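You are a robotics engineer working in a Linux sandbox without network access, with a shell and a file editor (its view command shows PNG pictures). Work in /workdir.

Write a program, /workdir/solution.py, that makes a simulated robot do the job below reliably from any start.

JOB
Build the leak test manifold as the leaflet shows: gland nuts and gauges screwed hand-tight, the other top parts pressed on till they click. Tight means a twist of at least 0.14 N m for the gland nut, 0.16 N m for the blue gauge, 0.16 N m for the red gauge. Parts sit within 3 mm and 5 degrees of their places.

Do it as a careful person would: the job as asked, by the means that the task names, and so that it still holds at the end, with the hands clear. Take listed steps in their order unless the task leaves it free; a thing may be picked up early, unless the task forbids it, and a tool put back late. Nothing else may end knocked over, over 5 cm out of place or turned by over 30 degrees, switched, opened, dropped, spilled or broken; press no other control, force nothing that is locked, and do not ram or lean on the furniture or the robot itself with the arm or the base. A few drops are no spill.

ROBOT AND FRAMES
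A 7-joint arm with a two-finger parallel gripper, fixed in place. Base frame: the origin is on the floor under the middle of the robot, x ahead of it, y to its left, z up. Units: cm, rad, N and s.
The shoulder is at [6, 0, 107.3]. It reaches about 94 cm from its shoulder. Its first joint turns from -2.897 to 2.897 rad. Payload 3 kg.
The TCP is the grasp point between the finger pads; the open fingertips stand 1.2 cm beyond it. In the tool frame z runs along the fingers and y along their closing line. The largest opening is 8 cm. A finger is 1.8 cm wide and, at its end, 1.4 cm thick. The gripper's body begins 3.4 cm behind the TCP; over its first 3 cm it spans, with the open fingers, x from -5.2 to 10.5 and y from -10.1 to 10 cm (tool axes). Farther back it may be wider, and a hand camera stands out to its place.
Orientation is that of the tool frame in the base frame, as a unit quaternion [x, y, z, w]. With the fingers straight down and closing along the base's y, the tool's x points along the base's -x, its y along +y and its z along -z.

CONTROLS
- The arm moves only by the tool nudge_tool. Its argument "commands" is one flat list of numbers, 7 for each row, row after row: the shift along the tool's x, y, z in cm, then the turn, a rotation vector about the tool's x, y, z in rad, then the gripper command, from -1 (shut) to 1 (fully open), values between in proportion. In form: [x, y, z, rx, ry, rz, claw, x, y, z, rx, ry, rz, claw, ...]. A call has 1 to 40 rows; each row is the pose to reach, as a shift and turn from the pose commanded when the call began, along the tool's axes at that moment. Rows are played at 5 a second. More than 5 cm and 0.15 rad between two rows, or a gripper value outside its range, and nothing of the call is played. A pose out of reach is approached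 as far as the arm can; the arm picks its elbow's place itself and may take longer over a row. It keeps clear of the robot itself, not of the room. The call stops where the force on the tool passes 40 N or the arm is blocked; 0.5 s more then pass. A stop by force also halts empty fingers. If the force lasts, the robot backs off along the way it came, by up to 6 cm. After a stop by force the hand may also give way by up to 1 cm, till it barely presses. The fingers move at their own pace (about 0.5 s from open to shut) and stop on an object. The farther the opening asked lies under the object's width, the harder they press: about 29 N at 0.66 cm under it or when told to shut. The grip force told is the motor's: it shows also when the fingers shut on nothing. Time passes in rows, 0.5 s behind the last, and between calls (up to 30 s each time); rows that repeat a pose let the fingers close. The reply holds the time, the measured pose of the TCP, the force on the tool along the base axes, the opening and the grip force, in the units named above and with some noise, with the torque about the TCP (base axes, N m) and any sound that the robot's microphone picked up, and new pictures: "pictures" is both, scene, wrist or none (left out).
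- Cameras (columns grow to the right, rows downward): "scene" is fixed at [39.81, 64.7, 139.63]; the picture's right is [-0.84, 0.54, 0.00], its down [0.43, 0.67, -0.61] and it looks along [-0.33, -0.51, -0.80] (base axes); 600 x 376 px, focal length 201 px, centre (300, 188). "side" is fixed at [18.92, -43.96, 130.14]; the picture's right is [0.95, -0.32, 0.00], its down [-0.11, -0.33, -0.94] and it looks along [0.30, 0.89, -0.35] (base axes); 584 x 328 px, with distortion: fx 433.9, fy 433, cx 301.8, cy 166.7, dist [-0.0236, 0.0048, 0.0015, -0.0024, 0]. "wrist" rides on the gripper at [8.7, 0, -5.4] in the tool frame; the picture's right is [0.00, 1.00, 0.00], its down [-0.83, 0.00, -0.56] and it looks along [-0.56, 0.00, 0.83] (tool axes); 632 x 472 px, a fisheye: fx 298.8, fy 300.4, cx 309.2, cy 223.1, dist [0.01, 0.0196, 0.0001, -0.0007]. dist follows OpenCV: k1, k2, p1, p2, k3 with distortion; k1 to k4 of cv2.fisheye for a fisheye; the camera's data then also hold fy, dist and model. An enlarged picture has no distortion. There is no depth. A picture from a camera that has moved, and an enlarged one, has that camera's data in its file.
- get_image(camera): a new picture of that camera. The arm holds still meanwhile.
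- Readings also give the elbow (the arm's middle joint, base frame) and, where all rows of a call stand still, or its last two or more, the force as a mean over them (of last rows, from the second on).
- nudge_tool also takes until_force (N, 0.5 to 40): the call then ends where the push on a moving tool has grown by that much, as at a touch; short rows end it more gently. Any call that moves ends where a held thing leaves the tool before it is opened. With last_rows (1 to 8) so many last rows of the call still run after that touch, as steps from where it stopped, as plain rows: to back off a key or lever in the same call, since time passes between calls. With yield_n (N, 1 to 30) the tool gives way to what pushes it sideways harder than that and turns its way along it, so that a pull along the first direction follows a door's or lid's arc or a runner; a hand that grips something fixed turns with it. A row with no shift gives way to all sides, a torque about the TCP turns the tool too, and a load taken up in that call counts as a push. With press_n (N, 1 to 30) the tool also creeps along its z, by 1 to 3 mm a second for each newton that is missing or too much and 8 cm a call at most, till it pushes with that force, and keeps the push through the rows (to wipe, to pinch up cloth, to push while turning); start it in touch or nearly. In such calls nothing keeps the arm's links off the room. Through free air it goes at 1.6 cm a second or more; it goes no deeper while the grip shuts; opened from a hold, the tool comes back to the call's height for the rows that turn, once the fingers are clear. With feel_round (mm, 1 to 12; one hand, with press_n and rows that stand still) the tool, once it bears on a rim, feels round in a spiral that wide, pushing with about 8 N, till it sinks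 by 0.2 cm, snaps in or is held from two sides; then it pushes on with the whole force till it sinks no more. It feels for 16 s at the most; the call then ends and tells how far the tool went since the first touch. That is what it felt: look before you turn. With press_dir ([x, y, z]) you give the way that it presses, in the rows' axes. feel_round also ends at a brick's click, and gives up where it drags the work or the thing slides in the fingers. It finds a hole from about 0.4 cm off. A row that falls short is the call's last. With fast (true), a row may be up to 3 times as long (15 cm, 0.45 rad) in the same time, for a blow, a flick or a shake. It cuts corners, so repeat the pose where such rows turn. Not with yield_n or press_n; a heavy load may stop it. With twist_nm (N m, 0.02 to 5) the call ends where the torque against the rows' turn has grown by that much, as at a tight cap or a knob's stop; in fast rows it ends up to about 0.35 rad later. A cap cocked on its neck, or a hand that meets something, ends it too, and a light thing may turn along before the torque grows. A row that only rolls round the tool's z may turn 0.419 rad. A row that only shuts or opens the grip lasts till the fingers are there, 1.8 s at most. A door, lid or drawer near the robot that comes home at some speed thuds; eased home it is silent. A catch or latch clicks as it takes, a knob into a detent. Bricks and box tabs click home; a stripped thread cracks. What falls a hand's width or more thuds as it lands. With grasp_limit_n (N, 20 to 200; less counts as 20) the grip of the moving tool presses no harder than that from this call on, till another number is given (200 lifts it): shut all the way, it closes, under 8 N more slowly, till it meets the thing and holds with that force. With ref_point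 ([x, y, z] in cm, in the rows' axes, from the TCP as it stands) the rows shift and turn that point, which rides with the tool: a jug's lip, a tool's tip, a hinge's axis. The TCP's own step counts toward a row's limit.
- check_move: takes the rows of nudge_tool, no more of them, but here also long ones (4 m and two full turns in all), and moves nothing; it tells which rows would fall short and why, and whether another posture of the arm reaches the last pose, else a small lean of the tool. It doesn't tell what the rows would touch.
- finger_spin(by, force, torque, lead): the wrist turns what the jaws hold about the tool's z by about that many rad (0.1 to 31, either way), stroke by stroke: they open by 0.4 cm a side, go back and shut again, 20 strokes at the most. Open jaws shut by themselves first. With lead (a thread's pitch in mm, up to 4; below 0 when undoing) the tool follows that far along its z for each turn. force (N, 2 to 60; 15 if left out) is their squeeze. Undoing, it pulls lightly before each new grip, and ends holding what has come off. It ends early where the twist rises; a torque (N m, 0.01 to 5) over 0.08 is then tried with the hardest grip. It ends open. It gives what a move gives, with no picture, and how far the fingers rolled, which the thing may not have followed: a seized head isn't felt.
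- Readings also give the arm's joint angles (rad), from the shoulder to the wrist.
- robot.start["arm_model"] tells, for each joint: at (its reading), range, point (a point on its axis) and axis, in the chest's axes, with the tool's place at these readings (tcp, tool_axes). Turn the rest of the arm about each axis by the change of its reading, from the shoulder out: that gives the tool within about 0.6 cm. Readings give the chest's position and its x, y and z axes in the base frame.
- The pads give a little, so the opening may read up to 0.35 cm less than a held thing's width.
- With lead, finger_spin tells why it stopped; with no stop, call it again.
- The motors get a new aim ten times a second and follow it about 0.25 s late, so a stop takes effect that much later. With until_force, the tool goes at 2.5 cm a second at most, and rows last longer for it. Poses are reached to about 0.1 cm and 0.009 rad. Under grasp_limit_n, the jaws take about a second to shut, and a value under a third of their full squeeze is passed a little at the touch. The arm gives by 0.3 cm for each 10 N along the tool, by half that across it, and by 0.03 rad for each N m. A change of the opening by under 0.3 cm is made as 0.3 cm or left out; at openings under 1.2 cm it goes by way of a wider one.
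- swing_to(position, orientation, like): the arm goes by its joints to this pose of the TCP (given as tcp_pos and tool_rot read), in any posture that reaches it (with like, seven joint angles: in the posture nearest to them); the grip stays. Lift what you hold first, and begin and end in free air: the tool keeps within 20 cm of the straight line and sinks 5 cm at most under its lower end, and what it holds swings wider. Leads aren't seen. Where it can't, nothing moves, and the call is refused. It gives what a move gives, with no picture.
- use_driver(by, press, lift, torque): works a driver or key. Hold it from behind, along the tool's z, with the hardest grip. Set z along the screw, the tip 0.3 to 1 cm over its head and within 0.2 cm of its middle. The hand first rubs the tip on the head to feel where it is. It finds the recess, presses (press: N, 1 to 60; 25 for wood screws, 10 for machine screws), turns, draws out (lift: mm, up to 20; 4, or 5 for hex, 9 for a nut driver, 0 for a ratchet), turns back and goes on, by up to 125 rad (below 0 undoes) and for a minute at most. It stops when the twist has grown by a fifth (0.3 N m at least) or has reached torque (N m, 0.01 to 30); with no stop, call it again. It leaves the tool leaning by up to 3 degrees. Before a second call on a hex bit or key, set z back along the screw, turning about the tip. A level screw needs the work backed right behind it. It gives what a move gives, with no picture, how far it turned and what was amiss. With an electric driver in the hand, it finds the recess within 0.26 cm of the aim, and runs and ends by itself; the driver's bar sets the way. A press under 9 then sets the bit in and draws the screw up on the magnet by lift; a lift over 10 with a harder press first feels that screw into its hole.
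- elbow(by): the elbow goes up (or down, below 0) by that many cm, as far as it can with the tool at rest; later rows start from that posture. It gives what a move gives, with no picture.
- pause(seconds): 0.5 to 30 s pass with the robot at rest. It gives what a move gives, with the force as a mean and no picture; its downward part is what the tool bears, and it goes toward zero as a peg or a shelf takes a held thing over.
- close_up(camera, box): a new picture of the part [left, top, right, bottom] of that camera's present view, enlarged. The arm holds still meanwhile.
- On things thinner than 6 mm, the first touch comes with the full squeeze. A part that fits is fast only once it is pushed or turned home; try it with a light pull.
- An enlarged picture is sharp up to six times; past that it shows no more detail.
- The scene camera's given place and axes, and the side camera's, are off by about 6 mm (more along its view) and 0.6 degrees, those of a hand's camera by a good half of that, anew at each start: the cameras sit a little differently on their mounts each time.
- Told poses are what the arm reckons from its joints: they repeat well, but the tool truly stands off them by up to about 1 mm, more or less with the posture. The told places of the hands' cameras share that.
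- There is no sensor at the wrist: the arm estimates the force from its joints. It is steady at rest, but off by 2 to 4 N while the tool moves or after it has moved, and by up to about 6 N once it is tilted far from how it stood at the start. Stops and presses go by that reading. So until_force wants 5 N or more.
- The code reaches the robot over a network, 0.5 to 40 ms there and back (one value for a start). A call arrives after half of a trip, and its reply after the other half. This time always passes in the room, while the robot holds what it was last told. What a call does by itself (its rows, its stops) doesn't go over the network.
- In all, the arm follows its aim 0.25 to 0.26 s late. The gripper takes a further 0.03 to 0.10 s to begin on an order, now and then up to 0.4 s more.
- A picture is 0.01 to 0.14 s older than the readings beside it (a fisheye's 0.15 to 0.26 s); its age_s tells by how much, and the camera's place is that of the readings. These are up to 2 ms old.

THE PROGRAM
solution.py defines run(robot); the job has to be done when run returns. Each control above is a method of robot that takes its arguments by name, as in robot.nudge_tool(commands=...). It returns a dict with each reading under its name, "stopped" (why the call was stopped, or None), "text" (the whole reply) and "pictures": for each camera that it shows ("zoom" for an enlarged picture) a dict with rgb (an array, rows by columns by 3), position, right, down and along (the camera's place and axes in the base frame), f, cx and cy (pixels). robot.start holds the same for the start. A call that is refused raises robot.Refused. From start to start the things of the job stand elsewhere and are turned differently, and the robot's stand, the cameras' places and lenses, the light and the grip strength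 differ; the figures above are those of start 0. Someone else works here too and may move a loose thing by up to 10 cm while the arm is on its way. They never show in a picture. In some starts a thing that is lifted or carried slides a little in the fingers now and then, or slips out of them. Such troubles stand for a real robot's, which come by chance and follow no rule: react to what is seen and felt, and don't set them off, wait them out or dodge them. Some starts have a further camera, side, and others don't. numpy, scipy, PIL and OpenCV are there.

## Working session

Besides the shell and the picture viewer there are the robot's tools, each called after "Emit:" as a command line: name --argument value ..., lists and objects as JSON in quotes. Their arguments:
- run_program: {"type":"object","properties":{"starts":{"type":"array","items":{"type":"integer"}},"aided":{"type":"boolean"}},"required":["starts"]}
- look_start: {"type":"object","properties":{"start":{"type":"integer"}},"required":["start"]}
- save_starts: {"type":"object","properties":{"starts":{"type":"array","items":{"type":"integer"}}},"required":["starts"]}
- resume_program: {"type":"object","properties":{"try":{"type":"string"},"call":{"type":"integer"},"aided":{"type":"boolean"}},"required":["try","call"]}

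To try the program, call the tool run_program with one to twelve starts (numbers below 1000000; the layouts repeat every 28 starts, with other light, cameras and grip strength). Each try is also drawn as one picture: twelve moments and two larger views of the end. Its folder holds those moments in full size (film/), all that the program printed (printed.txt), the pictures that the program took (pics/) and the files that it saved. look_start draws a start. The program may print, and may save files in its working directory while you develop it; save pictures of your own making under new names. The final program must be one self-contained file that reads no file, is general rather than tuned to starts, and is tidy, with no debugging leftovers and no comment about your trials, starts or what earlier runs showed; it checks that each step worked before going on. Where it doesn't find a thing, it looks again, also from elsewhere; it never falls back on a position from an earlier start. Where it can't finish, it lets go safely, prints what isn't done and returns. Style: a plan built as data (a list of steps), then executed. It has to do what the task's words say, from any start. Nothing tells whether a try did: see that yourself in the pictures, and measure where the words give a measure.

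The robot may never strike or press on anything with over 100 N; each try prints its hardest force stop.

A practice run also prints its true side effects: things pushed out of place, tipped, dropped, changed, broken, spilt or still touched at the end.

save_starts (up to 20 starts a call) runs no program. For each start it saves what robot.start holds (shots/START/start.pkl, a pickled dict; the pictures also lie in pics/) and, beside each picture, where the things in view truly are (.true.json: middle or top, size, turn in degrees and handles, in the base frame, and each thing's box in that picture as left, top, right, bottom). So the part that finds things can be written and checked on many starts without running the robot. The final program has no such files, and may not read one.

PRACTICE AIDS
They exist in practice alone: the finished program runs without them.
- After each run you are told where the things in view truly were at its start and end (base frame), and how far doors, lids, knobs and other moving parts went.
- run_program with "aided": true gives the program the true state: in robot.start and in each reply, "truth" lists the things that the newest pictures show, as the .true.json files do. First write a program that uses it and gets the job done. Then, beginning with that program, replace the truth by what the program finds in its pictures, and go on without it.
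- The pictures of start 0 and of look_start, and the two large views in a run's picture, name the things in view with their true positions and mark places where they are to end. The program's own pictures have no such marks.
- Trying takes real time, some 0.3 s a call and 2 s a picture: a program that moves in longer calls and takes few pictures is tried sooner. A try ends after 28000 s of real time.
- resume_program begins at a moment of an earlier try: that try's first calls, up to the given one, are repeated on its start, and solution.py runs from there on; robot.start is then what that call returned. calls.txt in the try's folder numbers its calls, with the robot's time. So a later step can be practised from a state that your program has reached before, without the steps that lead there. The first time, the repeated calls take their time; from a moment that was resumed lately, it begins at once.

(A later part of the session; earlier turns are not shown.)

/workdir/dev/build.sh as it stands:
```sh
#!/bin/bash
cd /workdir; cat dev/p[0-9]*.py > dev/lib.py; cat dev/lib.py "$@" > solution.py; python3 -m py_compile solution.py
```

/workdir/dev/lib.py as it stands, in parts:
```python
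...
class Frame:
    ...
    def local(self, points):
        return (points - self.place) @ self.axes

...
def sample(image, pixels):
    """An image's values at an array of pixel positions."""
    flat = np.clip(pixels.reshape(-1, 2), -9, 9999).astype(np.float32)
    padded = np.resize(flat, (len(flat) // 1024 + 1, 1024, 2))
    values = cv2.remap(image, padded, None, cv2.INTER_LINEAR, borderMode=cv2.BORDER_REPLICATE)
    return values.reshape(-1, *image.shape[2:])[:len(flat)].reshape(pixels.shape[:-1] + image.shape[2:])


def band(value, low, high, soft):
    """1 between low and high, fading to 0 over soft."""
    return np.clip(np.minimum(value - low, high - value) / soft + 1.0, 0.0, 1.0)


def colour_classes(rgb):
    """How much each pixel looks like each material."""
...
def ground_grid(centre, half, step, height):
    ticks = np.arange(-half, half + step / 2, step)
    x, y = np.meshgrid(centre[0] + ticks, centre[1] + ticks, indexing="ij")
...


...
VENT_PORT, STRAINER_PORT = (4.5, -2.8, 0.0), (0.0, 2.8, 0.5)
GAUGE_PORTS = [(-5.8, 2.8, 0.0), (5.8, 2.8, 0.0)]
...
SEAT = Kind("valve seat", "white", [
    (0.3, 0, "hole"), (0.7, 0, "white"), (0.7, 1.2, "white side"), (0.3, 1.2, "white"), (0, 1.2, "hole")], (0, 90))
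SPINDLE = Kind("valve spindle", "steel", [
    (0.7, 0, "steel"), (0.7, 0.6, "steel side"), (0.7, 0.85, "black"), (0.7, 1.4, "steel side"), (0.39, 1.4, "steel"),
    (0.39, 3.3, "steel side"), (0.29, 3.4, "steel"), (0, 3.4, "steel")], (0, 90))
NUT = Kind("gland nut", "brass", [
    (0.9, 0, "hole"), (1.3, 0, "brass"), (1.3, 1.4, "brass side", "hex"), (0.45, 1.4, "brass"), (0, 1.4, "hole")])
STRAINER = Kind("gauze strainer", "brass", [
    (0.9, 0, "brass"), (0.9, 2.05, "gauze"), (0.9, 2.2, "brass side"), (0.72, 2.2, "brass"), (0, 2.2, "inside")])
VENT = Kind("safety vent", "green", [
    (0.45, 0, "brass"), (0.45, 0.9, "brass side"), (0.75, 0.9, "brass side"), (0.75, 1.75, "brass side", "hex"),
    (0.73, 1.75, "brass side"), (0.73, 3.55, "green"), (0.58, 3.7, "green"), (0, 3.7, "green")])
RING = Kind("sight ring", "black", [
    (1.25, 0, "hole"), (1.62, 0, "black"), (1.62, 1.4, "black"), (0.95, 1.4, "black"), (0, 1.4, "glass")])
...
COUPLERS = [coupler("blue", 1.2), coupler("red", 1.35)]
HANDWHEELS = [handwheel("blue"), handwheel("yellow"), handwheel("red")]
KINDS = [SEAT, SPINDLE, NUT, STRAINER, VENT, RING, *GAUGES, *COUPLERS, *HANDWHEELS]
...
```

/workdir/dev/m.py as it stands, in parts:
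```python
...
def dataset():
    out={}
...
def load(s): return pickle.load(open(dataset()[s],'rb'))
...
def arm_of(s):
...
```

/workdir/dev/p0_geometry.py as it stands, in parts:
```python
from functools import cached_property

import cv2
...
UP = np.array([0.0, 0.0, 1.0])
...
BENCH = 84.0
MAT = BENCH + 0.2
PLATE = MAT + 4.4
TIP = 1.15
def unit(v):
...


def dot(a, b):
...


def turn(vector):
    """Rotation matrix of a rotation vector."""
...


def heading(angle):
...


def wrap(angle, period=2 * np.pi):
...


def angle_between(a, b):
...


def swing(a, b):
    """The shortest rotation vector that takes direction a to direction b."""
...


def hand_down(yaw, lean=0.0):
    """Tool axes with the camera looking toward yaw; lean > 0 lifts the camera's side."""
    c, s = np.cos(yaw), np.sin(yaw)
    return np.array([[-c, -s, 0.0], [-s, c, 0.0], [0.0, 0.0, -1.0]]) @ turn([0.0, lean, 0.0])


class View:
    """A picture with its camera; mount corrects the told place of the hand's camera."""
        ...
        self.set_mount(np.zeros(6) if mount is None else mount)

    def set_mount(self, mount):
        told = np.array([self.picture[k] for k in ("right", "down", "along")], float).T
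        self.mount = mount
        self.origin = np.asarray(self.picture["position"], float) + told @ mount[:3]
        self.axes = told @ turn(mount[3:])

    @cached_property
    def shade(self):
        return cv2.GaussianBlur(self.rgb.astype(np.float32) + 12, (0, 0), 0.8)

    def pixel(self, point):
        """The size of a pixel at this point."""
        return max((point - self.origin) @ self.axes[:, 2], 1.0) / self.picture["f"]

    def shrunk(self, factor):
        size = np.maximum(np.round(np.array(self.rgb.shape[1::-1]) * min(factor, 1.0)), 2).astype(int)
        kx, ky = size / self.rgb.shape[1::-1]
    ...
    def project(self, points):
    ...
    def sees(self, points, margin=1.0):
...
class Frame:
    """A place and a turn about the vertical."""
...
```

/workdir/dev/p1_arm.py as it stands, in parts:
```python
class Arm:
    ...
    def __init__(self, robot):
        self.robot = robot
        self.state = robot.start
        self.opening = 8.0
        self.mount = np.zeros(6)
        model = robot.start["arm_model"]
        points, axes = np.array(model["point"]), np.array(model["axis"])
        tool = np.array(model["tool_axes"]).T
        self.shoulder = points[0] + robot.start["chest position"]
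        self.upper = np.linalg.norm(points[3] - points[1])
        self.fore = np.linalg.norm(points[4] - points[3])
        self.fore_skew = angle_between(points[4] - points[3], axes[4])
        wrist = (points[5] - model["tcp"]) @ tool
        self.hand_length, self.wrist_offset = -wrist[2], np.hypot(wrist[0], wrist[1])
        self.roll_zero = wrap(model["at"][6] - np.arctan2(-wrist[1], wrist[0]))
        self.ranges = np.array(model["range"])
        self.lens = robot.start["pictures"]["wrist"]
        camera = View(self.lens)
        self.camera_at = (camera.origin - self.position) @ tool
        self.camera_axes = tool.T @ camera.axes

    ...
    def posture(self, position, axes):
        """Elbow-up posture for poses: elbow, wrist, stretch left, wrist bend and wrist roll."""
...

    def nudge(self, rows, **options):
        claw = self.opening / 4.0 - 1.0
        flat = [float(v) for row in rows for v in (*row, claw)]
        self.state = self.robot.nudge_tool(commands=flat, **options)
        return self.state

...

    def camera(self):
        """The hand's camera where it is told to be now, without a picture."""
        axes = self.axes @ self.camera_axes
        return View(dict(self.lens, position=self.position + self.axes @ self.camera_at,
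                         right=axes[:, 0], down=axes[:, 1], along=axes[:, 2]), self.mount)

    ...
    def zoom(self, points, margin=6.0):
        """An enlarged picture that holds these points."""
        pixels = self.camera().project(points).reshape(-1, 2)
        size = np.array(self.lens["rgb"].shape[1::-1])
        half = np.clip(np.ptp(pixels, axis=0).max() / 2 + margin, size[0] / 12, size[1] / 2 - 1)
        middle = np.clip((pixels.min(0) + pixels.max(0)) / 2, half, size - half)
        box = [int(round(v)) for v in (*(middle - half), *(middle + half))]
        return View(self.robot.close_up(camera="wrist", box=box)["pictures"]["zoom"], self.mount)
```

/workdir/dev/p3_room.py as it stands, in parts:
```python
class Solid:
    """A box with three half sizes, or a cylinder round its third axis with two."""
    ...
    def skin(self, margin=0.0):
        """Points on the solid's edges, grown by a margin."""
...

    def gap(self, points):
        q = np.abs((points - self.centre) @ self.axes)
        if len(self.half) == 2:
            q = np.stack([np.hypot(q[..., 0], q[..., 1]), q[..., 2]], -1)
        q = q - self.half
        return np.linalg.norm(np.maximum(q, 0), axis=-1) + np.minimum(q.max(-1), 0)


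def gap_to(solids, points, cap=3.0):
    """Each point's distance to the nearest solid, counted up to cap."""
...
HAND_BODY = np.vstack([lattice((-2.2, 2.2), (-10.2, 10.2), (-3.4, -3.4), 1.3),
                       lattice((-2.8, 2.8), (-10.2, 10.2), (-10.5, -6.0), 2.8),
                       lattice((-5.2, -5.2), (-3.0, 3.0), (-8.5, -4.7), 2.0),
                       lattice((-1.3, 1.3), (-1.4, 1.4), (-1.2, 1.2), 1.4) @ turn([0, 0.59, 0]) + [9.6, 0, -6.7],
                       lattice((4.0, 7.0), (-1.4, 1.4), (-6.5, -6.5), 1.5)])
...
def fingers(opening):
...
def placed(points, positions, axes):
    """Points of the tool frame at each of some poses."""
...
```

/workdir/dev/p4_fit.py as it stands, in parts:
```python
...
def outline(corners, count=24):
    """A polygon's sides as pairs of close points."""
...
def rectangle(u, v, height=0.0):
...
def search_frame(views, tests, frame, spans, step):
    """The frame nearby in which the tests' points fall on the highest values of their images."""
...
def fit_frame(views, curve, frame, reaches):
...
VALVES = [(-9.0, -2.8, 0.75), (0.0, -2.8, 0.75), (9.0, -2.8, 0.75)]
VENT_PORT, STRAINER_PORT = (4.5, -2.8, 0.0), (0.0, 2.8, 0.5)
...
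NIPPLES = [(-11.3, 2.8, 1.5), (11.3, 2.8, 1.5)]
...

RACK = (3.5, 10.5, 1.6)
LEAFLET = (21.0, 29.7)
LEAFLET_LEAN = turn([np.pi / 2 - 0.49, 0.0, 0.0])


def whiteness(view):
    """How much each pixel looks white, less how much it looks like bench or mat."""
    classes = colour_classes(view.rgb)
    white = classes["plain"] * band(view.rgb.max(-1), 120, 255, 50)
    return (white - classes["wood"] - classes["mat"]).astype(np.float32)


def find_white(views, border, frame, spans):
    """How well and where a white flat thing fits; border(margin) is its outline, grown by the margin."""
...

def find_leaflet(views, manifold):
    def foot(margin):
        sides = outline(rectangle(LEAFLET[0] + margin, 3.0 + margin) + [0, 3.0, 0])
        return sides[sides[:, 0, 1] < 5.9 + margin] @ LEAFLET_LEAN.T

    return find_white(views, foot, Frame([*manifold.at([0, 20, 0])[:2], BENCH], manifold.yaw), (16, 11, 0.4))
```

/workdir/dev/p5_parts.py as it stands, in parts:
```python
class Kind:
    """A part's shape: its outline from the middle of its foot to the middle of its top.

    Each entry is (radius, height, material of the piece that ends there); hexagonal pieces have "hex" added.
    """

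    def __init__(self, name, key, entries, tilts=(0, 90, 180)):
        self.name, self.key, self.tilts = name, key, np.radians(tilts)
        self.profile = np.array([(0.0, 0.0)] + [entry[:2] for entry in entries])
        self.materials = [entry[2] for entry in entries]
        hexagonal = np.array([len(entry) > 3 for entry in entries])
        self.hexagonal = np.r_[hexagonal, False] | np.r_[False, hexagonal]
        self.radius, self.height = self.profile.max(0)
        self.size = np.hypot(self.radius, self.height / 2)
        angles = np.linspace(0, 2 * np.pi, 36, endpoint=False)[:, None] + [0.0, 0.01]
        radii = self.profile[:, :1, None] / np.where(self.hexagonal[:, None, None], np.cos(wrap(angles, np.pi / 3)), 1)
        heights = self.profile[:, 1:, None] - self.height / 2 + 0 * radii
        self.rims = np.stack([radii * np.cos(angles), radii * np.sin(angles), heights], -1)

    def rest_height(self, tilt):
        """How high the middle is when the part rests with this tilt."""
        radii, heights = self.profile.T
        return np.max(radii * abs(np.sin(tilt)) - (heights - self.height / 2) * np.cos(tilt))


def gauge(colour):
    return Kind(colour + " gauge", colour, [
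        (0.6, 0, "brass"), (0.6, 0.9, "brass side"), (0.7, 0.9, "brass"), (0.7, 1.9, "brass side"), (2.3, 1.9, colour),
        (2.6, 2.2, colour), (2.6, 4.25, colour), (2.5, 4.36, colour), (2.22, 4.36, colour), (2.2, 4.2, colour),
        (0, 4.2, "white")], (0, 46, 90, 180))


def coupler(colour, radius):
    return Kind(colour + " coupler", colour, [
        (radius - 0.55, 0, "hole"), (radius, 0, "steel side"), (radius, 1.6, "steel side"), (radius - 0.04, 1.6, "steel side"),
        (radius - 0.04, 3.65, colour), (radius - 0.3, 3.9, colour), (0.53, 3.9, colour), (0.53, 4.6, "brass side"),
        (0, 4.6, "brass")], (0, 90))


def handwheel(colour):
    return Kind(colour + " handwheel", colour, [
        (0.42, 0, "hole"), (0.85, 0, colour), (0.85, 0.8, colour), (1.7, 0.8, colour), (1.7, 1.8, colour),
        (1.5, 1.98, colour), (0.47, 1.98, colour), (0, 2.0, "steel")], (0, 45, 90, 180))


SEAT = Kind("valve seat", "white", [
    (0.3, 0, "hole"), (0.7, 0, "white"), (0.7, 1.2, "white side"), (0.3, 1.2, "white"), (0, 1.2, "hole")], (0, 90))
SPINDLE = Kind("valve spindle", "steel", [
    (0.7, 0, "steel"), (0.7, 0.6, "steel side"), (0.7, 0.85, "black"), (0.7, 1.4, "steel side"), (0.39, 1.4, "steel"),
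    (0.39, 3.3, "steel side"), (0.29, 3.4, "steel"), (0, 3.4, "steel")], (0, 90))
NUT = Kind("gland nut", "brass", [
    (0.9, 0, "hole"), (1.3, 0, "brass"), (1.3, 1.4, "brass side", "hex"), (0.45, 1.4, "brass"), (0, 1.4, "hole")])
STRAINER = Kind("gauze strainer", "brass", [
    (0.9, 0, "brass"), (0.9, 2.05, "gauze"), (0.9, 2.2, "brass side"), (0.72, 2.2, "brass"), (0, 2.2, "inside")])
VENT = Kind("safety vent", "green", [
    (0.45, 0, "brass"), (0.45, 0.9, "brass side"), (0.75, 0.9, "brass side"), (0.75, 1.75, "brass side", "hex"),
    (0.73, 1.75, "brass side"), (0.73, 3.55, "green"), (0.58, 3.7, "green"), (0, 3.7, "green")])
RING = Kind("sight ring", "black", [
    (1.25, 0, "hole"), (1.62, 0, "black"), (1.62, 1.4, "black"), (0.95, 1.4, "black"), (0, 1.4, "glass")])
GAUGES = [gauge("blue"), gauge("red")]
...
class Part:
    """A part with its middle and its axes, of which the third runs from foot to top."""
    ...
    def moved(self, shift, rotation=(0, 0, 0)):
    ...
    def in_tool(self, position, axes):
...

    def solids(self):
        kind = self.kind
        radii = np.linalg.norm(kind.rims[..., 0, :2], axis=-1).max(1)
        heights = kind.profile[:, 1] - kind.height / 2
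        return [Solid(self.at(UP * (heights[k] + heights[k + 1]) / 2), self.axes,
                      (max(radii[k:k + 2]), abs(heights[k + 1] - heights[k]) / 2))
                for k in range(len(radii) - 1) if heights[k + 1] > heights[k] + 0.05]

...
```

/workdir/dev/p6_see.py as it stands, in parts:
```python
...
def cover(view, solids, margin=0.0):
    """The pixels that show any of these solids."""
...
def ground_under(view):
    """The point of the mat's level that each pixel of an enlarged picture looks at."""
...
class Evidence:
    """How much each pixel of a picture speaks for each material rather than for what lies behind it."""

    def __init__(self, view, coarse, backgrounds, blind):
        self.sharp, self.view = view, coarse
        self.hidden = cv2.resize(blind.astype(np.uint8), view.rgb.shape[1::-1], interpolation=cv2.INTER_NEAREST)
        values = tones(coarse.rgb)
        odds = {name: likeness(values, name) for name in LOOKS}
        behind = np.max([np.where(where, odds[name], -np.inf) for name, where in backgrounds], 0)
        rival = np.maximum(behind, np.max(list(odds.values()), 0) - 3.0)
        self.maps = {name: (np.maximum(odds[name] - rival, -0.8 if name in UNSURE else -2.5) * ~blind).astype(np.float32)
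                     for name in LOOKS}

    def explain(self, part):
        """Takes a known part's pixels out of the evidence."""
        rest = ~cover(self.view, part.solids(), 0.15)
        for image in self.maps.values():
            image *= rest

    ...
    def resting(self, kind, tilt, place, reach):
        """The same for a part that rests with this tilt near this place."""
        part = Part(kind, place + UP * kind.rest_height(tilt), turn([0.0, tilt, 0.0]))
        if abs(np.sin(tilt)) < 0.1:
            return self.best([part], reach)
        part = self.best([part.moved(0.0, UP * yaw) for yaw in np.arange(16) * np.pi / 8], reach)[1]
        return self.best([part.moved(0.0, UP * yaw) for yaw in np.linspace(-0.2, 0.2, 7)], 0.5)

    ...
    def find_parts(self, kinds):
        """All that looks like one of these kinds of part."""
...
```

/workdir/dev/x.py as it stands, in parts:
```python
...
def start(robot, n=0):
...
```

```bash
cd /workdir
python3 - <<'E'
import re
p='/workdir/dev/p0_geometry.py'; s=open(p).read()
s=s.replace("from functools import cached_property\n","from collections import namedtuple\nfrom functools import cached_property, lru_cache\n")
s=s.replace('''def hand_down(yaw, lean=0.0):''','''def axes_along(axis):
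    """Axes of which the third is this one and the second is level."""
    side = unit(np.cross(UP, axis) + [0.0, 1e-6, 0.0])
    return np.stack([np.cross(side, axis), side, axis], -1)


def turn_size(a, b):
    """The angle between two orientations."""
    return np.arccos(np.clip((np.sum(a * b, axis=(-1, -2)) - 1) / 2, -1.0, 1.0))


def hand_down(yaw, lean=0.0):''')
open(p,'w').write(s)

p='/workdir/dev/p1_arm.py'; s=open(p).read()
a=s.index("    def nudge(self"); b=s.index("    def camera(self)")
s=s[:a]+'''    def strain(self, positions, axes):
        """How near poses are to the arm's limits: 0 at ease, infinite beyond them."""
        pose, (low, high) = self.posture(positions, axes), self.ranges[6]
        room = np.stack([(pose["stretch"] - 1.0) / 4, (pose["span"] - 30) / 8, (pose["bend"] - 0.35) / 0.3,
                         (2.25 - pose["bend"]) / 0.3, (pose["roll"] - low - 0.2) / 0.4,
                         (high - 0.2 - pose["roll"]) / 0.4], -1)
        return np.where(room.min(-1) < 0, np.inf, (np.clip(1 - room, 0, 1) ** 2).sum(-1))

    def path(self, start, goal, step):
        """Poses from start to goal; far goals are reached round the shoulder, with the wrist's roll in its range."""
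        (p0, r0), (p1, r1) = start, goal
        lean = swing(r0[:, 2], r1[:, 2])
        rest = (turn(lean) @ r0).T @ r1
        spin = np.arctan2(rest[1, 0], rest[0, 0])
        a, b = p0 - self.shoulder, p1 - self.shoulder
        sweep = wrap(np.arctan2(b[1], b[0]) - np.arctan2(a[1], a[0]))
        rolled = self.posture(p1, r1)["roll"] - self.posture(p0, r0)["roll"]
        spin += 2 * np.pi * np.round((rolled - sweep - spin) / (2 * np.pi))
        length = max(np.linalg.norm(b - a), abs(sweep) * max(np.hypot(*a[:2]), np.hypot(*b[:2])))
        count = int(np.ceil(max(length / step, np.hypot(np.linalg.norm(lean), spin) / 0.13, 1)))
        poses = []
        for t in np.arange(1, count + 1) / count:
            p = p0 + t * (p1 - p0)
            if abs(sweep) > 0.3:
                radius = (1 - t) * np.hypot(*a[:2]) + t * np.hypot(*b[:2])
                p[:2] = (self.shoulder + radius * heading(np.arctan2(a[1], a[0]) + t * sweep))[:2]
            poses.append((p, turn(t * lean) @ r0 @ turn([0.0, 0.0, t * spin])))
        return poses

    def note(self, reply):
        self.state = reply
        self.clicks += "snap" in str(reply.get("heard"))
        return reply["stopped"]

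    def play(self, poses, **options):
        """Goes through these poses; tells why it stopped, if it did."""
        p0, r0 = self.position, self.axes
        rows = [[*((p - p0) @ r0), *Rotation.from_matrix(r0.T @ r).as_rotvec(), self.opening / 4 - 1] for p, r in poses]
        return self.note(self.robot.nudge_tool(commands=np.ravel(rows).tolist(), **options))

    def stay(self, rows, **options):
        return self.play([(self.position, self.axes)] * rows, **options)

    def move(self, position, axes=None, step=3.5, **options):
        poses = self.path((self.position, self.axes), (position, self.axes if axes is None else axes), step)
        poses.append(poses[-1])
        for first in range(0, len(poses), 20):
            if self.play(poses[first:first + 20], **options):
                break
        return self.state["stopped"]

    def settle(self, position, axes):
        """Takes out what is left of the way to a pose."""
        for _ in range(3):
            if np.linalg.norm(self.position - position) > 0.04 or turn_size(self.axes, axes) > 0.01:
                self.move(position, axes, 1.0)

    def set_jaws(self, opening):
        self.opening = opening
        self.stay(3)

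'''+s[b:]
s=s.replace("        self.opening = 8.0\n","        self.opening, self.clicks = 8.0, 0\n")
s=s.replace('''        pixels = self.camera().project(points).reshape(-1, 2)
''','''        lens = self.camera()
        pixels = lens.project(points).reshape(-1, 2)
''')
s=s.replace('''        return View(self.robot.close_up(camera="wrist", box=box)["pictures"]["zoom"], self.mount)''','''        return View(dict(self.robot.close_up(camera="wrist", box=box)["pictures"]["zoom"], lens=lens.picture), self.mount)''')
open(p,'w').write(s)

p='/workdir/dev/p4_fit.py'; s=open(p).read()
s=s.replace("RACK = (3.5, 10.5, 1.6)\n","RACK = (3.5, 10.5, 1.6)\nMAT_HALF = (29.6, 16.0)\n")
a=s.index("def whiteness"); b=s.index("def find_leaflet")
s=s[:a]+'''def stands_out(view, colour):
    """How much each pixel looks white or like the mat, less how much it looks like the others or the bench."""
    classes = colour_classes(view.rgb)
    classes["white"] = classes["plain"] * band(view.rgb.max(-1), 120, 255, 50)
    return (2 * classes[colour] - classes["white"] - classes["wood"] - classes["mat"]).astype(np.float32)


def find_flat(views, colour, border, frame, spans):
    """Where a flat thing of this colour is; border(margin) is its outline, grown by the margin."""
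    images = [stands_out(view, colour) for view in views]
    for step, spans in ((1.2, spans), (0.4, (1.6, 1.6, 0.1)), (0.15, (0.9, 0.9, 0.02))):
        tests = [(images, border(-0.2 - step / 2)[::2, 0]), ([-image for image in images], border(0.3 + step)[::2, 0])]
        frame = search_frame(views, tests, frame, spans, step)[1]
    return fit_frame(views, border(0.0), frame, (2, 2))


def find_slab(views, colour, half, frame):
    """The solid of a flat box that lies near this frame."""
    def top(margin):
        return outline(rectangle(half[0] + margin, half[1] + margin, half[2]))

    frame = find_flat(views, colour, top, frame, (8, 10, 0.3))
    return Solid(frame.place, frame.axes, half)


'''+s[b:]
s=s.replace('''    return find_white(views, foot, Frame([*manifold.at([0, 20, 0])[:2], BENCH], manifold.yaw), (16, 11, 0.4))''','''    frame = find_flat(views, "white", foot, Frame([*manifold.at([0, 20, 0])[:2], BENCH], manifold.yaw), (16, 11, 0.4))
    sheet = frame.axes @ LEAFLET_LEAN
    return Solid(frame.place + sheet @ [0, LEAFLET[1] / 2, -2.0], sheet, (LEAFLET[0] + 1, LEAFLET[1] / 2, 2.0))''')
s=s.replace("MAT_HALF = (29.6, 16.0)","MAT_HALF = (29.6, 16.0, MAT - BENCH)")
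open(p,'w').write(s)

p='/workdir/dev/p5_parts.py'; s=open(p).read()
s=s.replace('''    Each entry is (radius, height, material of the piece that ends there); hexagonal pieces have "hex" added.
''','''    Each entry is (radius, height, material of the piece that ends there); hexagonal pieces have "hex" added.
    The waists are the stretches that the fingers may take: (from height, to height, radius).
''')
s=s.replace("def __init__(self, name, key, entries, tilts=(0, 90, 180)):\n        self.name, self.key, self.tilts = name, key, np.radians(tilts)","def __init__(self, name, key, entries, waists, tilts=(0, 90, 180)):\n        self.name, self.key, self.waists, self.tilts = name, key, waists, np.radians(tilts)")
s=s.replace('(0, 4.2, "white")], (0, 46, 90, 180))','(0, 4.2, "white")], [(2.2, 4.25, 2.6)], (0, 46, 90, 180))')
s=s.replace('(0, 4.6, "brass")], (0, 90))','(0, 4.6, "brass")], [(0.0, 3.65, radius)], (0, 90))')
s=s.replace('(0, 2.0, "steel")], (0, 45, 90, 180))','(0, 2.0, "steel")], [(0.8, 1.8, 1.75)], (0, 45, 90, 180))')
s=s.replace('(0, 1.2, "hole")], (0, 90))','(0, 1.2, "hole")],\n    [(0.0, 1.2, 0.7)], (0, 90))')
s=s.replace('(0, 3.4, "steel")], (0, 90))','(0, 3.4, "steel")],\n    [(1.4, 3.3, 0.39), (0.0, 1.4, 0.7)], (0, 97))')
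s=s.replace('(0, 1.4, "hole")])','(0, 1.4, "hole")],\n    [(0.0, 1.4, 1.45)])')
s=s.replace('(0, 2.2, "inside")])','(0, 2.2, "inside")],\n    [(0.0, 2.2, 0.9)])')
s=s.replace('(0, 3.7, "green")])','(0, 3.7, "green")], [(0.9, 3.55, 0.8)])')
s=s.replace('(0, 1.4, "glass")])','(0, 1.4, "glass")],\n    [(0.0, 1.4, 1.62)])')
s=s.replace("    def solids(self):\n        kind = self.kind","    @cached_property\n    def solids(self):\n        kind = self.kind")
open(p,'w').write(s)

p='/workdir/dev/p6_see.py'; s=open(p).read()
s=s.replace("part.solids()","part.solids")
s=s.replace('''    def __init__(self, view, coarse, backgrounds, blind):
        self.sharp, self.view = view, coarse''','''    def __init__(self, view, coarse, backgrounds, blind, rest):
        self.sharp, self.view, self.rest = view, coarse, rest''')
s=s.replace('''        if abs(np.sin(tilt)) < 0.1:
            return self.best([part], reach)
        part = self.best([part.moved(0.0, UP * yaw) for yaw in np.arange(16) * np.pi / 8], reach)[1]
        return self.best([part.moved(0.0, UP * yaw) for yaw in np.linspace(-0.2, 0.2, 7)], 0.5)''','''        leaning = abs(np.sin(tilt)) > 0.1
        part = self.best([part.moved(0.0, UP * yaw) for yaw in np.arange(16 if leaning else 1) * np.pi / 8], reach)[1]
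        ray = part.centre - self.view.origin
        part = part.moved(ray * (self.rest(part) - part.centre[2]) / ray[2])
        return self.best([part.moved(0.0, UP * yaw) for yaw in (np.linspace(-0.2, 0.2, 7) if leaning else [0.0])], 0.5)''')
open(p,'w').write(s)
E
cat > dev/p7_bench.py <<'E'


FREE_ROWS = 280


class Bench:
    """What is known of the workplace: the fixed things, the loose parts and the parts already fitted."""

    def __init__(self, manifold, views):
        self.manifold, self.loose, self.fitted = manifold, [], []
        self.mat = find_slab(views, "mat", MAT_HALF, Frame(self.at(0, -6, BENCH), manifold.yaw))
        self.rack = find_slab(views, "white", RACK, Frame(self.at(26, 0), manifold.yaw))
        self.leaflet = find_leaflet(views, manifold)
        self.block, self.foot = self.box(0, 0, (13.1, 5.2), PLATE), self.box(0, 0, (15.2, 5.9), MAT + 1.0)
        self.ground = [self.box(0, 0, (200, 200), BENCH), self.mat]
        bosses = [(at, 1.03) for at in VALVES] + [(at, 0.67) for at in NIPPLES] + [(STRAINER_PORT, 1.2)]
        self.bosses = [Solid(manifold.at([u, v, 0.0]), manifold.axes, (radius, top)) for (u, v, top), radius in bosses]
        unknown = [self.box(72, 0, (30, 60), BENCH + 14), self.box(0, 50, (100, 30), BENCH + 10),
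                   self.box(74, 44, (30, 30), BENCH + 27)]
        self.fixed = [self.block, self.foot, self.rack, self.leaflet, *self.bosses, *unknown]
        grid, votes = ground_grid(manifold.place, 55.0, 0.3, MAT), 0.0
        for view in views:
            pixels = view.project(grid)
            classes = colour_classes(sample(view.rgb, pixels))
            seen = view.sees(grid) & (pixels[..., 1] < FREE_ROWS)
            votes = votes + seen * (np.minimum(classes["mat"] + classes["wood"], 1.0) - 0.5)
        labels = ndimage.label(ndimage.binary_opening(ndimage.binary_closing(votes > 0, iterations=2)))[0]
        top = grid[labels == np.bincount(labels[labels > 0], minlength=1).argmax()]
        self.sides = ConvexHull(np.vstack([top, self.mat.skin(1.0)])[:, :2]).equations

    def at(self, u, v, height=MAT):
        return self.manifold.at([u, v, height - PLATE])

    def box(self, u, v, half, top):
        """A solid from within the bench up, along the manifold's axes."""
        return Solid(self.at(u, v, top - 20), self.manifold.axes, (*half, 20))

    def inland(self, points):
        """How far the points are from the bench's edge."""
        return -(points[..., :2] @ self.sides[:, :2].T + self.sides[:, 2]).max(-1)

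    def things(self, but=None):
        """The solids of all that stands on the bench."""
        return self.fixed + [solid for part in self.loose + self.fitted if part is not but for solid in part.solids]

    def rest(self, part):
        """The height of a part's middle when it rests where it is; the rack has holes for the gauges' stems."""
        level = MAT if self.mat.inside(part.centre) > -0.2 else BENCH
        if self.rack.inside(part.centre) > 0:
            level = MAT + (0.7 if part.kind in GAUGES and part.tilt < 0.3 else RACK[2])
        return level + part.kind.rest_height(part.tilt)

    def evidence(self, view, around):
        sharp, coarse = (view.shrunk(view.pixel(around) * detail) for detail in (45, 10))
        ground = ground_under(coarse)
        inside, rack = self.mat.inside(ground), cover(coarse, [self.rack], 0.2)
        known = [self.block, self.foot, self.leaflet] + [solid for part in self.fitted for solid in part.solids]
        blind = cover(coarse, known, 0.2) | (self.inland(ground) < 0.4)
        blind |= View(view.picture["lens"], view.mount).project(ground)[..., 1] > FREE_ROWS
        backgrounds = [("mat", inside > -1.0), ("wood", inside < 0.7)]
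        backgrounds += [(name, rack) for name in ("white", "white side", "hole")]
        return Evidence(sharp, coarse, backgrounds, blind, self.rest)

    def update(self, view, around, kinds):
        """Takes in what a picture shows of the loose parts; gives the parts found in it."""
        evidence = self.evidence(view, around)

        def in_sight(part):
            return view.sees(part.centre, 0.9 * part.kind.size / view.pixel(part.centre)) and evidence.shows(part) > 0.5

        found = [part for part in evidence.find_parts(kinds) if in_sight(part)]
        for part in self.loose:
            part.quality *= 0.35 if in_sight(part) else 1.0
        kept = []
        for part in sorted(self.loose + found, key=lambda part: -part.quality):
            apart = all(np.hypot(*(part.centre - other.centre)[:2]) > 0.8 * (part.kind.radius + other.kind.radius)
                        for other in kept)
            kept += [part] * bool(apart and part.quality > 0.1)
        self.loose = kept
        return [part for part in found if part in kept]
E
python3 - <<'E'
p='/workdir/dev/p7_bench.py'; s=open(p).read()
s=s.replace('''        """A solid from within the bench up, along the manifold's axes."""
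        return Solid(self.at(u, v, top - 20), self.manifold.axes, (*half, 20))''','''        """A solid from just within the bench up, along the manifold's axes."""
        height = top - BENCH + 0.1
        return Solid(self.at(u, v, top - height / 2), self.manifold.axes, (*half, height / 2))''')
s=s.replace("self.ground = [self.box(0, 0, (200, 200), BENCH), self.mat]","self.ground = [Solid(self.at(0, 0, BENCH - 50), manifold.axes, (200, 200, 50)), self.mat]")
open(p,'w').write(s)
p='/workdir/dev/p3_room.py'; s=open(p).read()
s=s.replace('''    def gap(self, points):''','''    def inside(self, points):
        """How far points are within a level box's outline, seen from above."""
        return (self.half[:2] - np.abs((points - self.centre) @ self.axes)[..., :2]).min(-1)

    def gap(self, points):''')
open(p,'w').write(s)
p='/workdir/dev/p6_see.py'; s=open(p).read()
s=s.replace('''    def explain(self, part):''','''    def shows(self, part):
        """The share of a part that nothing hides."""
        return 1.0 - self.hidden[cover(self.sharp, part.solids)].mean()

    def explain(self, part):''')
open(p,'w').write(s)
E
cat > dev/p8_plan.py <<'E'


PAD = 0.25
PLAY = 1.2
SPINS = np.array([turn(UP * k * np.pi / 12) for k in range(24)])
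Grip = namedtuple("Grip", "held width pitch cost")
Transfer = namedtuple("Transfer", "grip position axes")


@lru_cache
def grips(kind):
    """The ways to hold a kind of part, each with the part in the tool frame; pitch 0 is from the top."""
    found = []
    for pitch in np.radians(np.arange(-180, 180, 7.5)):
        axes = hand_down(0.0, pitch)
        for low, high, radius in kind.waists:
            line = UP * (np.linspace(low, high, 40)[:, None] - kind.height / 2)
            for height in np.arange(high + 0.35, low - 0.4, -0.15):
                for aside in (0.0, 0.2, 0.4, 0.55, 0.7)[:5 if abs(np.sin(pitch)) > 0.3 else 1]:
                    tcp = np.array([aside * np.sign(pitch), 0.0, height - kind.height / 2]) - PAD * axes[:, 2]
                    depths = 0.9 - np.abs((line - tcp) @ axes - PAD * UP).max(1)
                    length = np.mean(depths > 0) * (high - low)
                    held = Part(kind, np.zeros(3), np.eye(3)).in_tool(tcp, axes)
                    if length > 0.55 and depths.max() > 0.28 and (
                            radius > kind.radius - 0.1 or gap_to(held.solids, fingers(2 * radius + 0.3)).min() > 0.1):
                        off_middle = abs(height - 0.65 * kind.height)
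                        cost = max(1.3 - length, 0) + max(0.7 - depths.max(), 0) + 0.1 * off_middle + 0.5 * abs(pitch)
                        found.append(Grip(held, 2 * radius, pitch, cost))
    return found


def tool_poses(holds, parts):
    """For each hold, the poses of the tool that put its part at these places, with any spin about its axis."""
    frames = np.concatenate([axes_along(part.axes[:, 2]) @ SPINS for part in parts])
    centres = np.repeat([part.centre for part in parts], len(SPINS), axis=0)
    axes = frames @ np.array([held.axes.T for held in holds])[:, None]
    return centres - dot(axes, np.array([held.centre for held in holds])[:, None, None]), axes


class Planner:
    """Chooses poses and ways that the arm can take without touching anything."""

    def __init__(self, arm, bench):
        self.arm, self.bench = arm, bench

    def effort(self, positions, axes, width):
        """The cost of poses for the arm; infinite where they are out of reach or put a fingertip on the ground."""
        lean = angle_between(axes[..., 2], -UP)
        cost = np.where(lean < 1.15, 0.6 * lean ** 2, np.inf)
        width = np.broadcast_to(width, cost.shape)
        drop = TIP * np.cos(lean) + 0.9 * np.abs(axes[..., 2, 0]) + (width / 2 + 2.0) * np.abs(axes[..., 2, 1])
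        near_mat = self.bench.mat.inside(positions) > -1.5
        cost[positions[..., 2] - drop < np.where(near_mat, MAT, BENCH) + 0.1] = np.inf
        fit = np.isfinite(cost)
        cost[fit] += self.arm.strain(positions[fit], axes[fit])
        return cost

    def room(self, positions, axes, solids):
        """How far the hand's body and the arm keep from these solids and the ground."""
        pose, z = self.arm.posture(positions, axes), axes[:, :, 2]
        solids = solids + self.bench.ground
        links = [(positions - back * z, radius) for back, radius in ((14, 5.0), (20, 6.0), (27, 7.0))]
        links += [(pose["wrist"] + share * (pose["elbow"] - pose["wrist"]), 7.0) for share in (0, 0.2, 0.4, 0.7, 1)]
        gaps = gap_to(solids, np.array([centres for centres, _ in links]), 10.0).T - [radius for _, radius in links]
        return np.minimum(gaps.min(1), gap_to(solids, placed(HAND_BODY, positions, axes), 2.0).min(1))

    def crowding(self, positions, axes, opening, solids, costs):
        """The costs of poses that are reached from above, raised by how tight it is there for hand and arm."""
        costs = costs.copy()
        for lift in (0.0, 1.2):
            fit = np.flatnonzero(np.isfinite(costs))
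            if len(fit):
                gap = gap_to(solids, placed(fingers(opening), positions[fit] + lift * UP, axes[fit]), 1.5).min(1)
                costs[fit] += np.where(gap < 0.12, np.inf, 0.6 * (1 - gap / 1.5) ** 2)
        fit = np.flatnonzero(np.isfinite(costs))
        if len(fit):
            gap = self.room(positions[fit], axes[fit], solids)
            costs[fit] += np.where(gap < 0.6, np.inf, (2.0 - gap) ** 2 / 2)
        return costs

    def transfer(self, part, goals, options):
        """The best of these grips that can take the part where it is and leave it at one of the goals."""
        solids, widths = self.bench.things(but=part), np.array([[grip.width] for grip in options])
        picks = tool_poses([grip.held for grip in options], [part])
        pick_costs = self.effort(*picks, widths) + 3 * np.abs(picks[1][..., 2, 1])
        able = np.flatnonzero(np.isfinite(pick_costs.min(1)))
        if not len(able) or not goals:
            return None
        places = tool_poses([options[k].held for k in able], goals)
        place_costs = self.effort(*places, widths[able]) - np.repeat([goal.quality for goal in goals], len(SPINS))
        bounds = pick_costs[able].min(1) + place_costs.min(1) + [options[k].cost for k in able]
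        least, best = np.inf, None
        for rank, j in enumerate(np.argsort(bounds)):
            k, grip = able[j], options[able[j]]
            if bounds[j] >= least - rank / 100:
                break
            pick = self.crowding(picks[0][k], picks[1][k], grip.width + PLAY, solids, pick_costs[k])
            if np.isfinite(pick.min()):
                place = self.crowding(places[0][j], places[1][j], grip.width + PLAY, solids, place_costs[j])
                pick += 0.05 * turn_size(picks[1][k], places[1][j, place.argmin()])
                if grip.cost + pick.min() + place.min() < least:
                    least = grip.cost + pick.min() + place.min()
                    best = Transfer(grip, picks[0][k, pick.argmin()], picks[1][k, pick.argmin()])
        return best

    def placing(self, held, goals, opening):
        """The best pose of the tool that puts the held part at one of the goals."""
        positions, axes = (values[0] for values in tool_poses([held], goals))
        costs = self.effort(positions + 0.5 * UP, axes, opening) + 0.3 * turn_size(axes, self.arm.axes)
        costs -= np.repeat([goal.quality for goal in goals], len(SPINS))
        costs = self.crowding(positions + 0.3 * UP, axes, opening, self.bench.things(), costs)
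        return (positions[costs.argmin()], axes[costs.argmin()]) if np.isfinite(costs.min()) else None

    def free_spots(self, part, count=6):
        """Roomy places on the mat where a part can be taken from straight above, each with its cost."""
        bench = self.bench
        grid = ground_grid(bench.mat.centre, 34.0, 1.0, MAT + 0.7).reshape(-1, 3)
        grid = grid[bench.mat.inside(grid) > part.kind.size + 1.0]
        room = gap_to(bench.things(but=part), grid, 9.0) - part.kind.radius
        room = np.minimum(room, bench.inland(grid) - 3.0)
        walls = gap_to([bench.block, bench.leaflet], grid + 3 * UP, 12.0)
        strain = np.min([self.arm.strain(grid + 2 * UP, hand_down(yaw)) for yaw in (0, 2, 4)], 0)
        costs = np.maximum(5.0 - room, 0) ** 2 / 4 + (12.0 - walls) / 10 + 3 * strain
        costs += 0.01 * np.linalg.norm(grid - part.centre, axis=1) + np.where(room < 1.5, np.inf, 0.0)
        spots = []
        while len(spots) < count and np.isfinite(costs.min()):
            spots.append((grid[costs.argmin()] - 0.7 * UP, costs.min()))
            costs[np.linalg.norm(grid - spots[-1][0], axis=1) < 6.0] = np.inf
        return spots

    def standing(self, part):
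        """Goals with the part upright at free spots, set down or let drop a little; their quality ranks them."""
        return [Part(part.kind, spot + UP * (part.kind.height / 2 + drop), np.eye(3), -cost - 6 * drop)
                for spot, cost in self.free_spots(part) for drop in ((0.0, 0.35) if part.kind.height < 1.5 else (0.0,))]

    def lying(self, part):
        """Goals with the part on its side at free spots, with its top more or less toward the robot."""
        return [Part(part.kind, spot + UP * part.kind.radius,
                     turn(yaw * UP) @ axes_along(unit((self.arm.shoulder - spot) * [1, 1, 0])), -cost - 0.3 * abs(yaw))
                for spot, cost in self.free_spots(part, 3) for yaw in (-1.4, -0.7, 0.0, 0.7, 1.4)]

    def route(self, start, goal, load):
        """The poses to go through from start to goal: up, across and down, as low as is clear for the load's points."""
        solids, (low, high) = self.bench.things(), self.arm.ranges[6]
        lowest = min(start[0][2], goal[0][2])
        for height in lowest + np.array([0.0, 2.0, 4.0, 6.0, 9.0, 12.0, 16.0, 21.0, 27.0]):
            first, last = ((np.r_[p[:2], max(p[2], height)], r) for p, r in (start, goal))
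            positions, axes = (np.array(values) for values in zip(*self.arm.path(first, last, 1.0)))
            pose = self.arm.posture(positions, axes)
            if (pose["stretch"].min() > 0.5 and pose["span"].min() > 27 and 0.2 < pose["bend"].min()
                    and pose["bend"].max() < 2.4 and np.all((low < pose["roll"][4:]) & (pose["roll"][4:] < high))
                    and gap_to(solids + self.bench.ground, placed(load, positions, axes), 1.0).min() > 0.9
                    and self.room(positions, axes, solids).min() > 1.2):
                return [first, last, goal]
        return None

    def vantage(self, points, distances, slant, yaws=np.arange(24) * np.pi / 12, but=None, shun=()):
        """The best pose for the hand's camera to see these points, from about this far off the vertical."""
        arm, middle, solids = self.arm, points.mean(0), self.bench.things()
        ways = [(0.0, 0.0)] + [(tilt, k * np.pi / 4) for tilt in (0.15, 0.3, 0.45, 0.6) for k in range(8)]
        eyes = np.array([middle + far * (np.cos(tilt) * UP + np.sin(tilt) * heading(side))
                         for far in distances for tilt, side in ways])
        costs = np.array([abs(far - distances[0]) / 8 + 4 * abs(tilt - slant) for far in distances for tilt, _ in ways])
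        if but is not None:
            targets = np.vstack([solid.skin()[::4] for solid in but.solids])
            rays = targets + np.linspace(0, 0.6, 25)[:, None, None, None] * (eyes[:, None] - targets)
            costs += 12 * (gap_to(self.bench.things(but), rays, 0.5).min(0) < 0.3).mean(1)
        for eye in shun:
            costs += 3 * (angle_between(eyes - middle, eye - middle) < 0.4)
        turns = np.array([hand_down(yaw, lean) for yaw in yaws for lean in (-0.2, 0.0, 0.2, 0.4, 0.6)])
        positions = (eyes[:, None] - turns @ arm.camera_at).reshape(-1, 3)
        axes = np.tile(turns, (len(eyes), 1, 1))
        seen = ((points - eyes[:, None])[:, None] @ (turns @ arm.camera_axes)).reshape(len(axes), -1, 3)
        across, down = (np.arctan2(seen[..., k], seen[..., 2]) for k in (0, 1))
        outside = np.max([np.abs(across) - 0.85, down - 0.17, -0.62 - down, 0 * down], (0, 2))
        costs = np.repeat(costs, len(turns)) + 15 * outside + 0.3 * np.abs(across.mean(1))
        costs += arm.strain(positions, axes) + 0.3 * turn_size(axes, arm.axes) + 0.5 * np.abs(axes[:, 2, 0])
        order = np.argsort(costs)[:np.isfinite(costs).sum()]
        for first in range(0, len(order), 100):
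            some = order[first:first + 100]
            tips = gap_to(solids + self.bench.ground, placed(fingers(8.0)[::3], positions[some], axes[some])).min(1)
            clear = some[np.minimum(tips, self.room(positions[some], axes[some], solids)) > 1.9]
            if len(clear):
                return positions[clear[0]], axes[clear[0]]
        return None
E
sed -n 1,400p dev/t4.py; python3 - <<'E'
import pickle
s=pickle.load(open('/workdir/shots/3/start.pkl','rb')); print(s.keys())
import glob,json
print(glob.glob('/workdir/shots/3/*/*'))
E
```

```text
from lib import *
from m import *
import time
out={}
for s in dataset():
    d=load(s); V=[(v['tag'],View(v['pic'])) for v in d['views']]
    full=V[0][1]; t0=time.time()
    r=[match_manifold(full,Frame([*d['centre'][:2],PLATE],d['yaw']+k),4) for k in (0,np.pi)]
    f=max(r,key=lambda x:x[0])[1]; f.place[2]=PLATE; t1=time.time()
    M=[v for t,v in V if t=='manifold']
    m,g=calibrate(M+[full],f); sup=[edge_support(v,g.at(MANIFOLD_EDGES)) for v in M]
    out[s]=(m,g.place,g.yaw)
    for v in M+[full]: v.set_mount(np.zeros(6))
    m2,g2=calibrate([M[1],M[-1],full],f)
    print(s,'%.2f %.2f'%(r[0][0],r[1][0]),(f.place-d['centre'])[:2].round(1),m.round(3),np.round(sup,2),'| 2v',(m2-m)[:3].round(2),(g2.place-g.place)[:2].round(2),'%.1f %.1f'%(t1-t0,time.time()-t1))
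pickle.dump(out,open('calib.pkl','wb'))
dict_keys(['stopped', 'text', 'clock', 'tcp_pos', 'tool_rot', 'ft_force', 'ft_torque', 'width', 'grip_force', 'joint angles', 'elbow', 'chest position', 'chest axes', 'pictures', 'arm_model'])
['/workdir/shots/3/pics/000_wrist.true.json', '/workdir/shots/3/pics/000_scene.png', '/workdir/shots/3/pics/000_side.true.json', '/workdir/shots/3/pics/000_wrist.json', '/workdir/shots/3/pics/000_scene.json', '/workdir/shots/3/pics/000_scene.true.json', '/workdir/shots/3/pics/000_wrist.png', '/workdir/shots/3/pics/000_side.json', '/workdir/shots/3/pics/000_side.png']
```

```bash
cd /workdir && cat > dev/p9_job.py <<'E'


# Heights are those of the part's foot over the plate: where it meets the port's mouth, where the fingers
# let it go, and where it ends.
Step = namedtuple("Step", "kind port mouth entry home fixing")
PLAN = (
    [Step(SEAT, port, 0.75, 0.35, -1.8, "drop") for port in VALVES]
    + [Step(SPINDLE, port, 0.75, -0.6, -0.6, "stand") for port in VALVES]
    + [Step(NUT, port, 2.8, 0.5, 0.0, "screw") for port in VALVES]
    + [Step(STRAINER, STRAINER_PORT, 0.5, -0.5, -1.8, "drop"),
       Step(VENT, VENT_PORT, 0.0, -0.8, -0.9, "click"),
       Step(RING, STRAINER_PORT, 0.5, 0.1, 0.0, "click")]
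    + [Step(kind, port, 0.0, -0.5, -0.9, "screw") for kind, port in zip(GAUGES, GAUGE_PORTS)]
    + [Step(kind, port, 1.5, 0.1, 0.0, "click") for kind, port in zip(COUPLERS, NIPPLES)]
    + [Step(kind, port, 2.8, 1.5, 1.4, "click") for kind, port in zip(HANDWHEELS, VALVES)])
E
dev/build.sh && cd dev && cat > t18.py <<'E'
from lib import *
from m import *
import sys,time
from multiprocessing import Pool
cv2.setNumThreads(1)
C=pickle.load(open('calib.pkl','rb'))
def lens(a,d,k):
    full=[v for v in d['views'][:k] if v['tag']=='full'][-1]
    return full['pic']
def one(s):
    d=load(s); m,p,yaw=C[s]; t0=time.time(); b=Bench(Frame(p,yaw),[View(v['pic'],m) for v in d['views'] if v['tag']=='full']); a=arm_of(s)
    for k,v in enumerate(d['views']):
        if v['tag']!='tile': continue
        V=View(dict(v['pic'],lens=lens(a,d,k)),m); b.update(V,ground_under(V)[316,316],KINDS)
    msg=[];used=[];err=[]
    for t_ in d['things']:
        c=[q for q in b.loose if np.linalg.norm((q.centre-t_['centre'])[:2])<1.3]
        if not c or c[0].kind.name!=t_['name'] or abs(np.degrees(c[0].tilt)-t_['tilt'])>20:
            msg.append('%s/%d->%s'%(t_['name'].split()[1],t_['tilt'],'%s/%d q%d'%(c[0].kind.name.split()[1],np.degrees(c[0].tilt),100*c[0].quality) if c else None))
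        used+=c
    print(s,'%.0fs'%(time.time()-t0),len(b.loose),'mat',b.manifold.local(b.mat.centre)[:2].round(1),'rack',b.manifold.local(b.rack.centre)[:2].round(1),msg,'extra',['%s%d'%(q.kind.name.split()[1][:4],100*q.quality) for q in b.loose if q not in used],flush=True)
    return s,b
if __name__=='__main__':
    pickle.dump({s:(b,[q.kind.name for q in b.loose]) for s,b in Pool(2).imap(one,list(dataset()))},open('benches.pkl','wb'))
E
OMP_NUM_THREADS=1 python3 t18.py
```

```text
0 11s 19 mat [ 0.3 -6.5] rack [24.4 -2.7] [] extra ['hand59', 'hand59', 'hand57']
1 12s 19 mat [-0.3 -6.5] rack [24.5 -2.4] [] extra ['hand60', 'hand56', 'hand55']
2 10s 19 mat [-0.4 -6.5] rack [24.5 -2.4] [] extra ['hand66', 'hand59', 'hand58']
4 16s 19 mat [ 0.3 -6.4] rack [24.5 -2.5] [] extra ['hand59', 'hand58']
5 13s 19 mat [ 0.3 -6.6] rack [24.4 -2.6] [] extra ['hand63', 'hand62']
6 11s 19 mat [ 0.3 -6.5] rack [24.4 -2.5] [] extra ['hand65', 'hand61', 'hand53']
7 14s 18 mat [ 0.3 -6.4] rack [24.5 -2.5] ['gauge/0->None'] extra ['hand63', 'hand60', 'hand56']
8 13s 19 mat [ 0.3 -6.4] rack [24.5 -2.5] [] extra ['hand66', 'hand55']
9 13s 19 mat [ 0.3 -6.5] rack [24.4 -2.5] [] extra ['hand61', 'hand60', 'hand53']
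11 12s 19 mat [-0.3 -6.4] rack [24.5 -2.4] [] extra ['hand59', 'hand59', 'hand56']
14 9s 19 mat [-0.4 -6.5] rack [24.5 -2.5] [] extra ['hand61', 'hand52']
12 18s 19 mat [ 0.3 -6.5] rack [24.4 -2.5] [] extra ['hand62', 'hand60', 'hand56']
17 16s 19 mat [ 0.4 -6.5] rack [24.1 -3. ] ['strainer/0->strainer/179 q25'] extra ['hand65', 'hand61', 'hand58']
18 12s 19 mat [-0.4 -6.5] rack [24.5 -2.5] [] extra ['hand61', 'hand61', 'hand55']
20 12s 19 mat [-0.4 -6.5] rack [24.5 -2.4] ['nut/7->nut/90 q20'] extra ['hand57', 'hand57', 'hand51']
22 11s 19 mat [-0.3 -6.4] rack [24.6 -2.4] [] extra ['hand65', 'hand63', 'hand56']
26 13s 19 mat [-0.2 -6.5] rack [24.5 -2.5] [] extra ['hand64', 'hand59', 'hand57']
```

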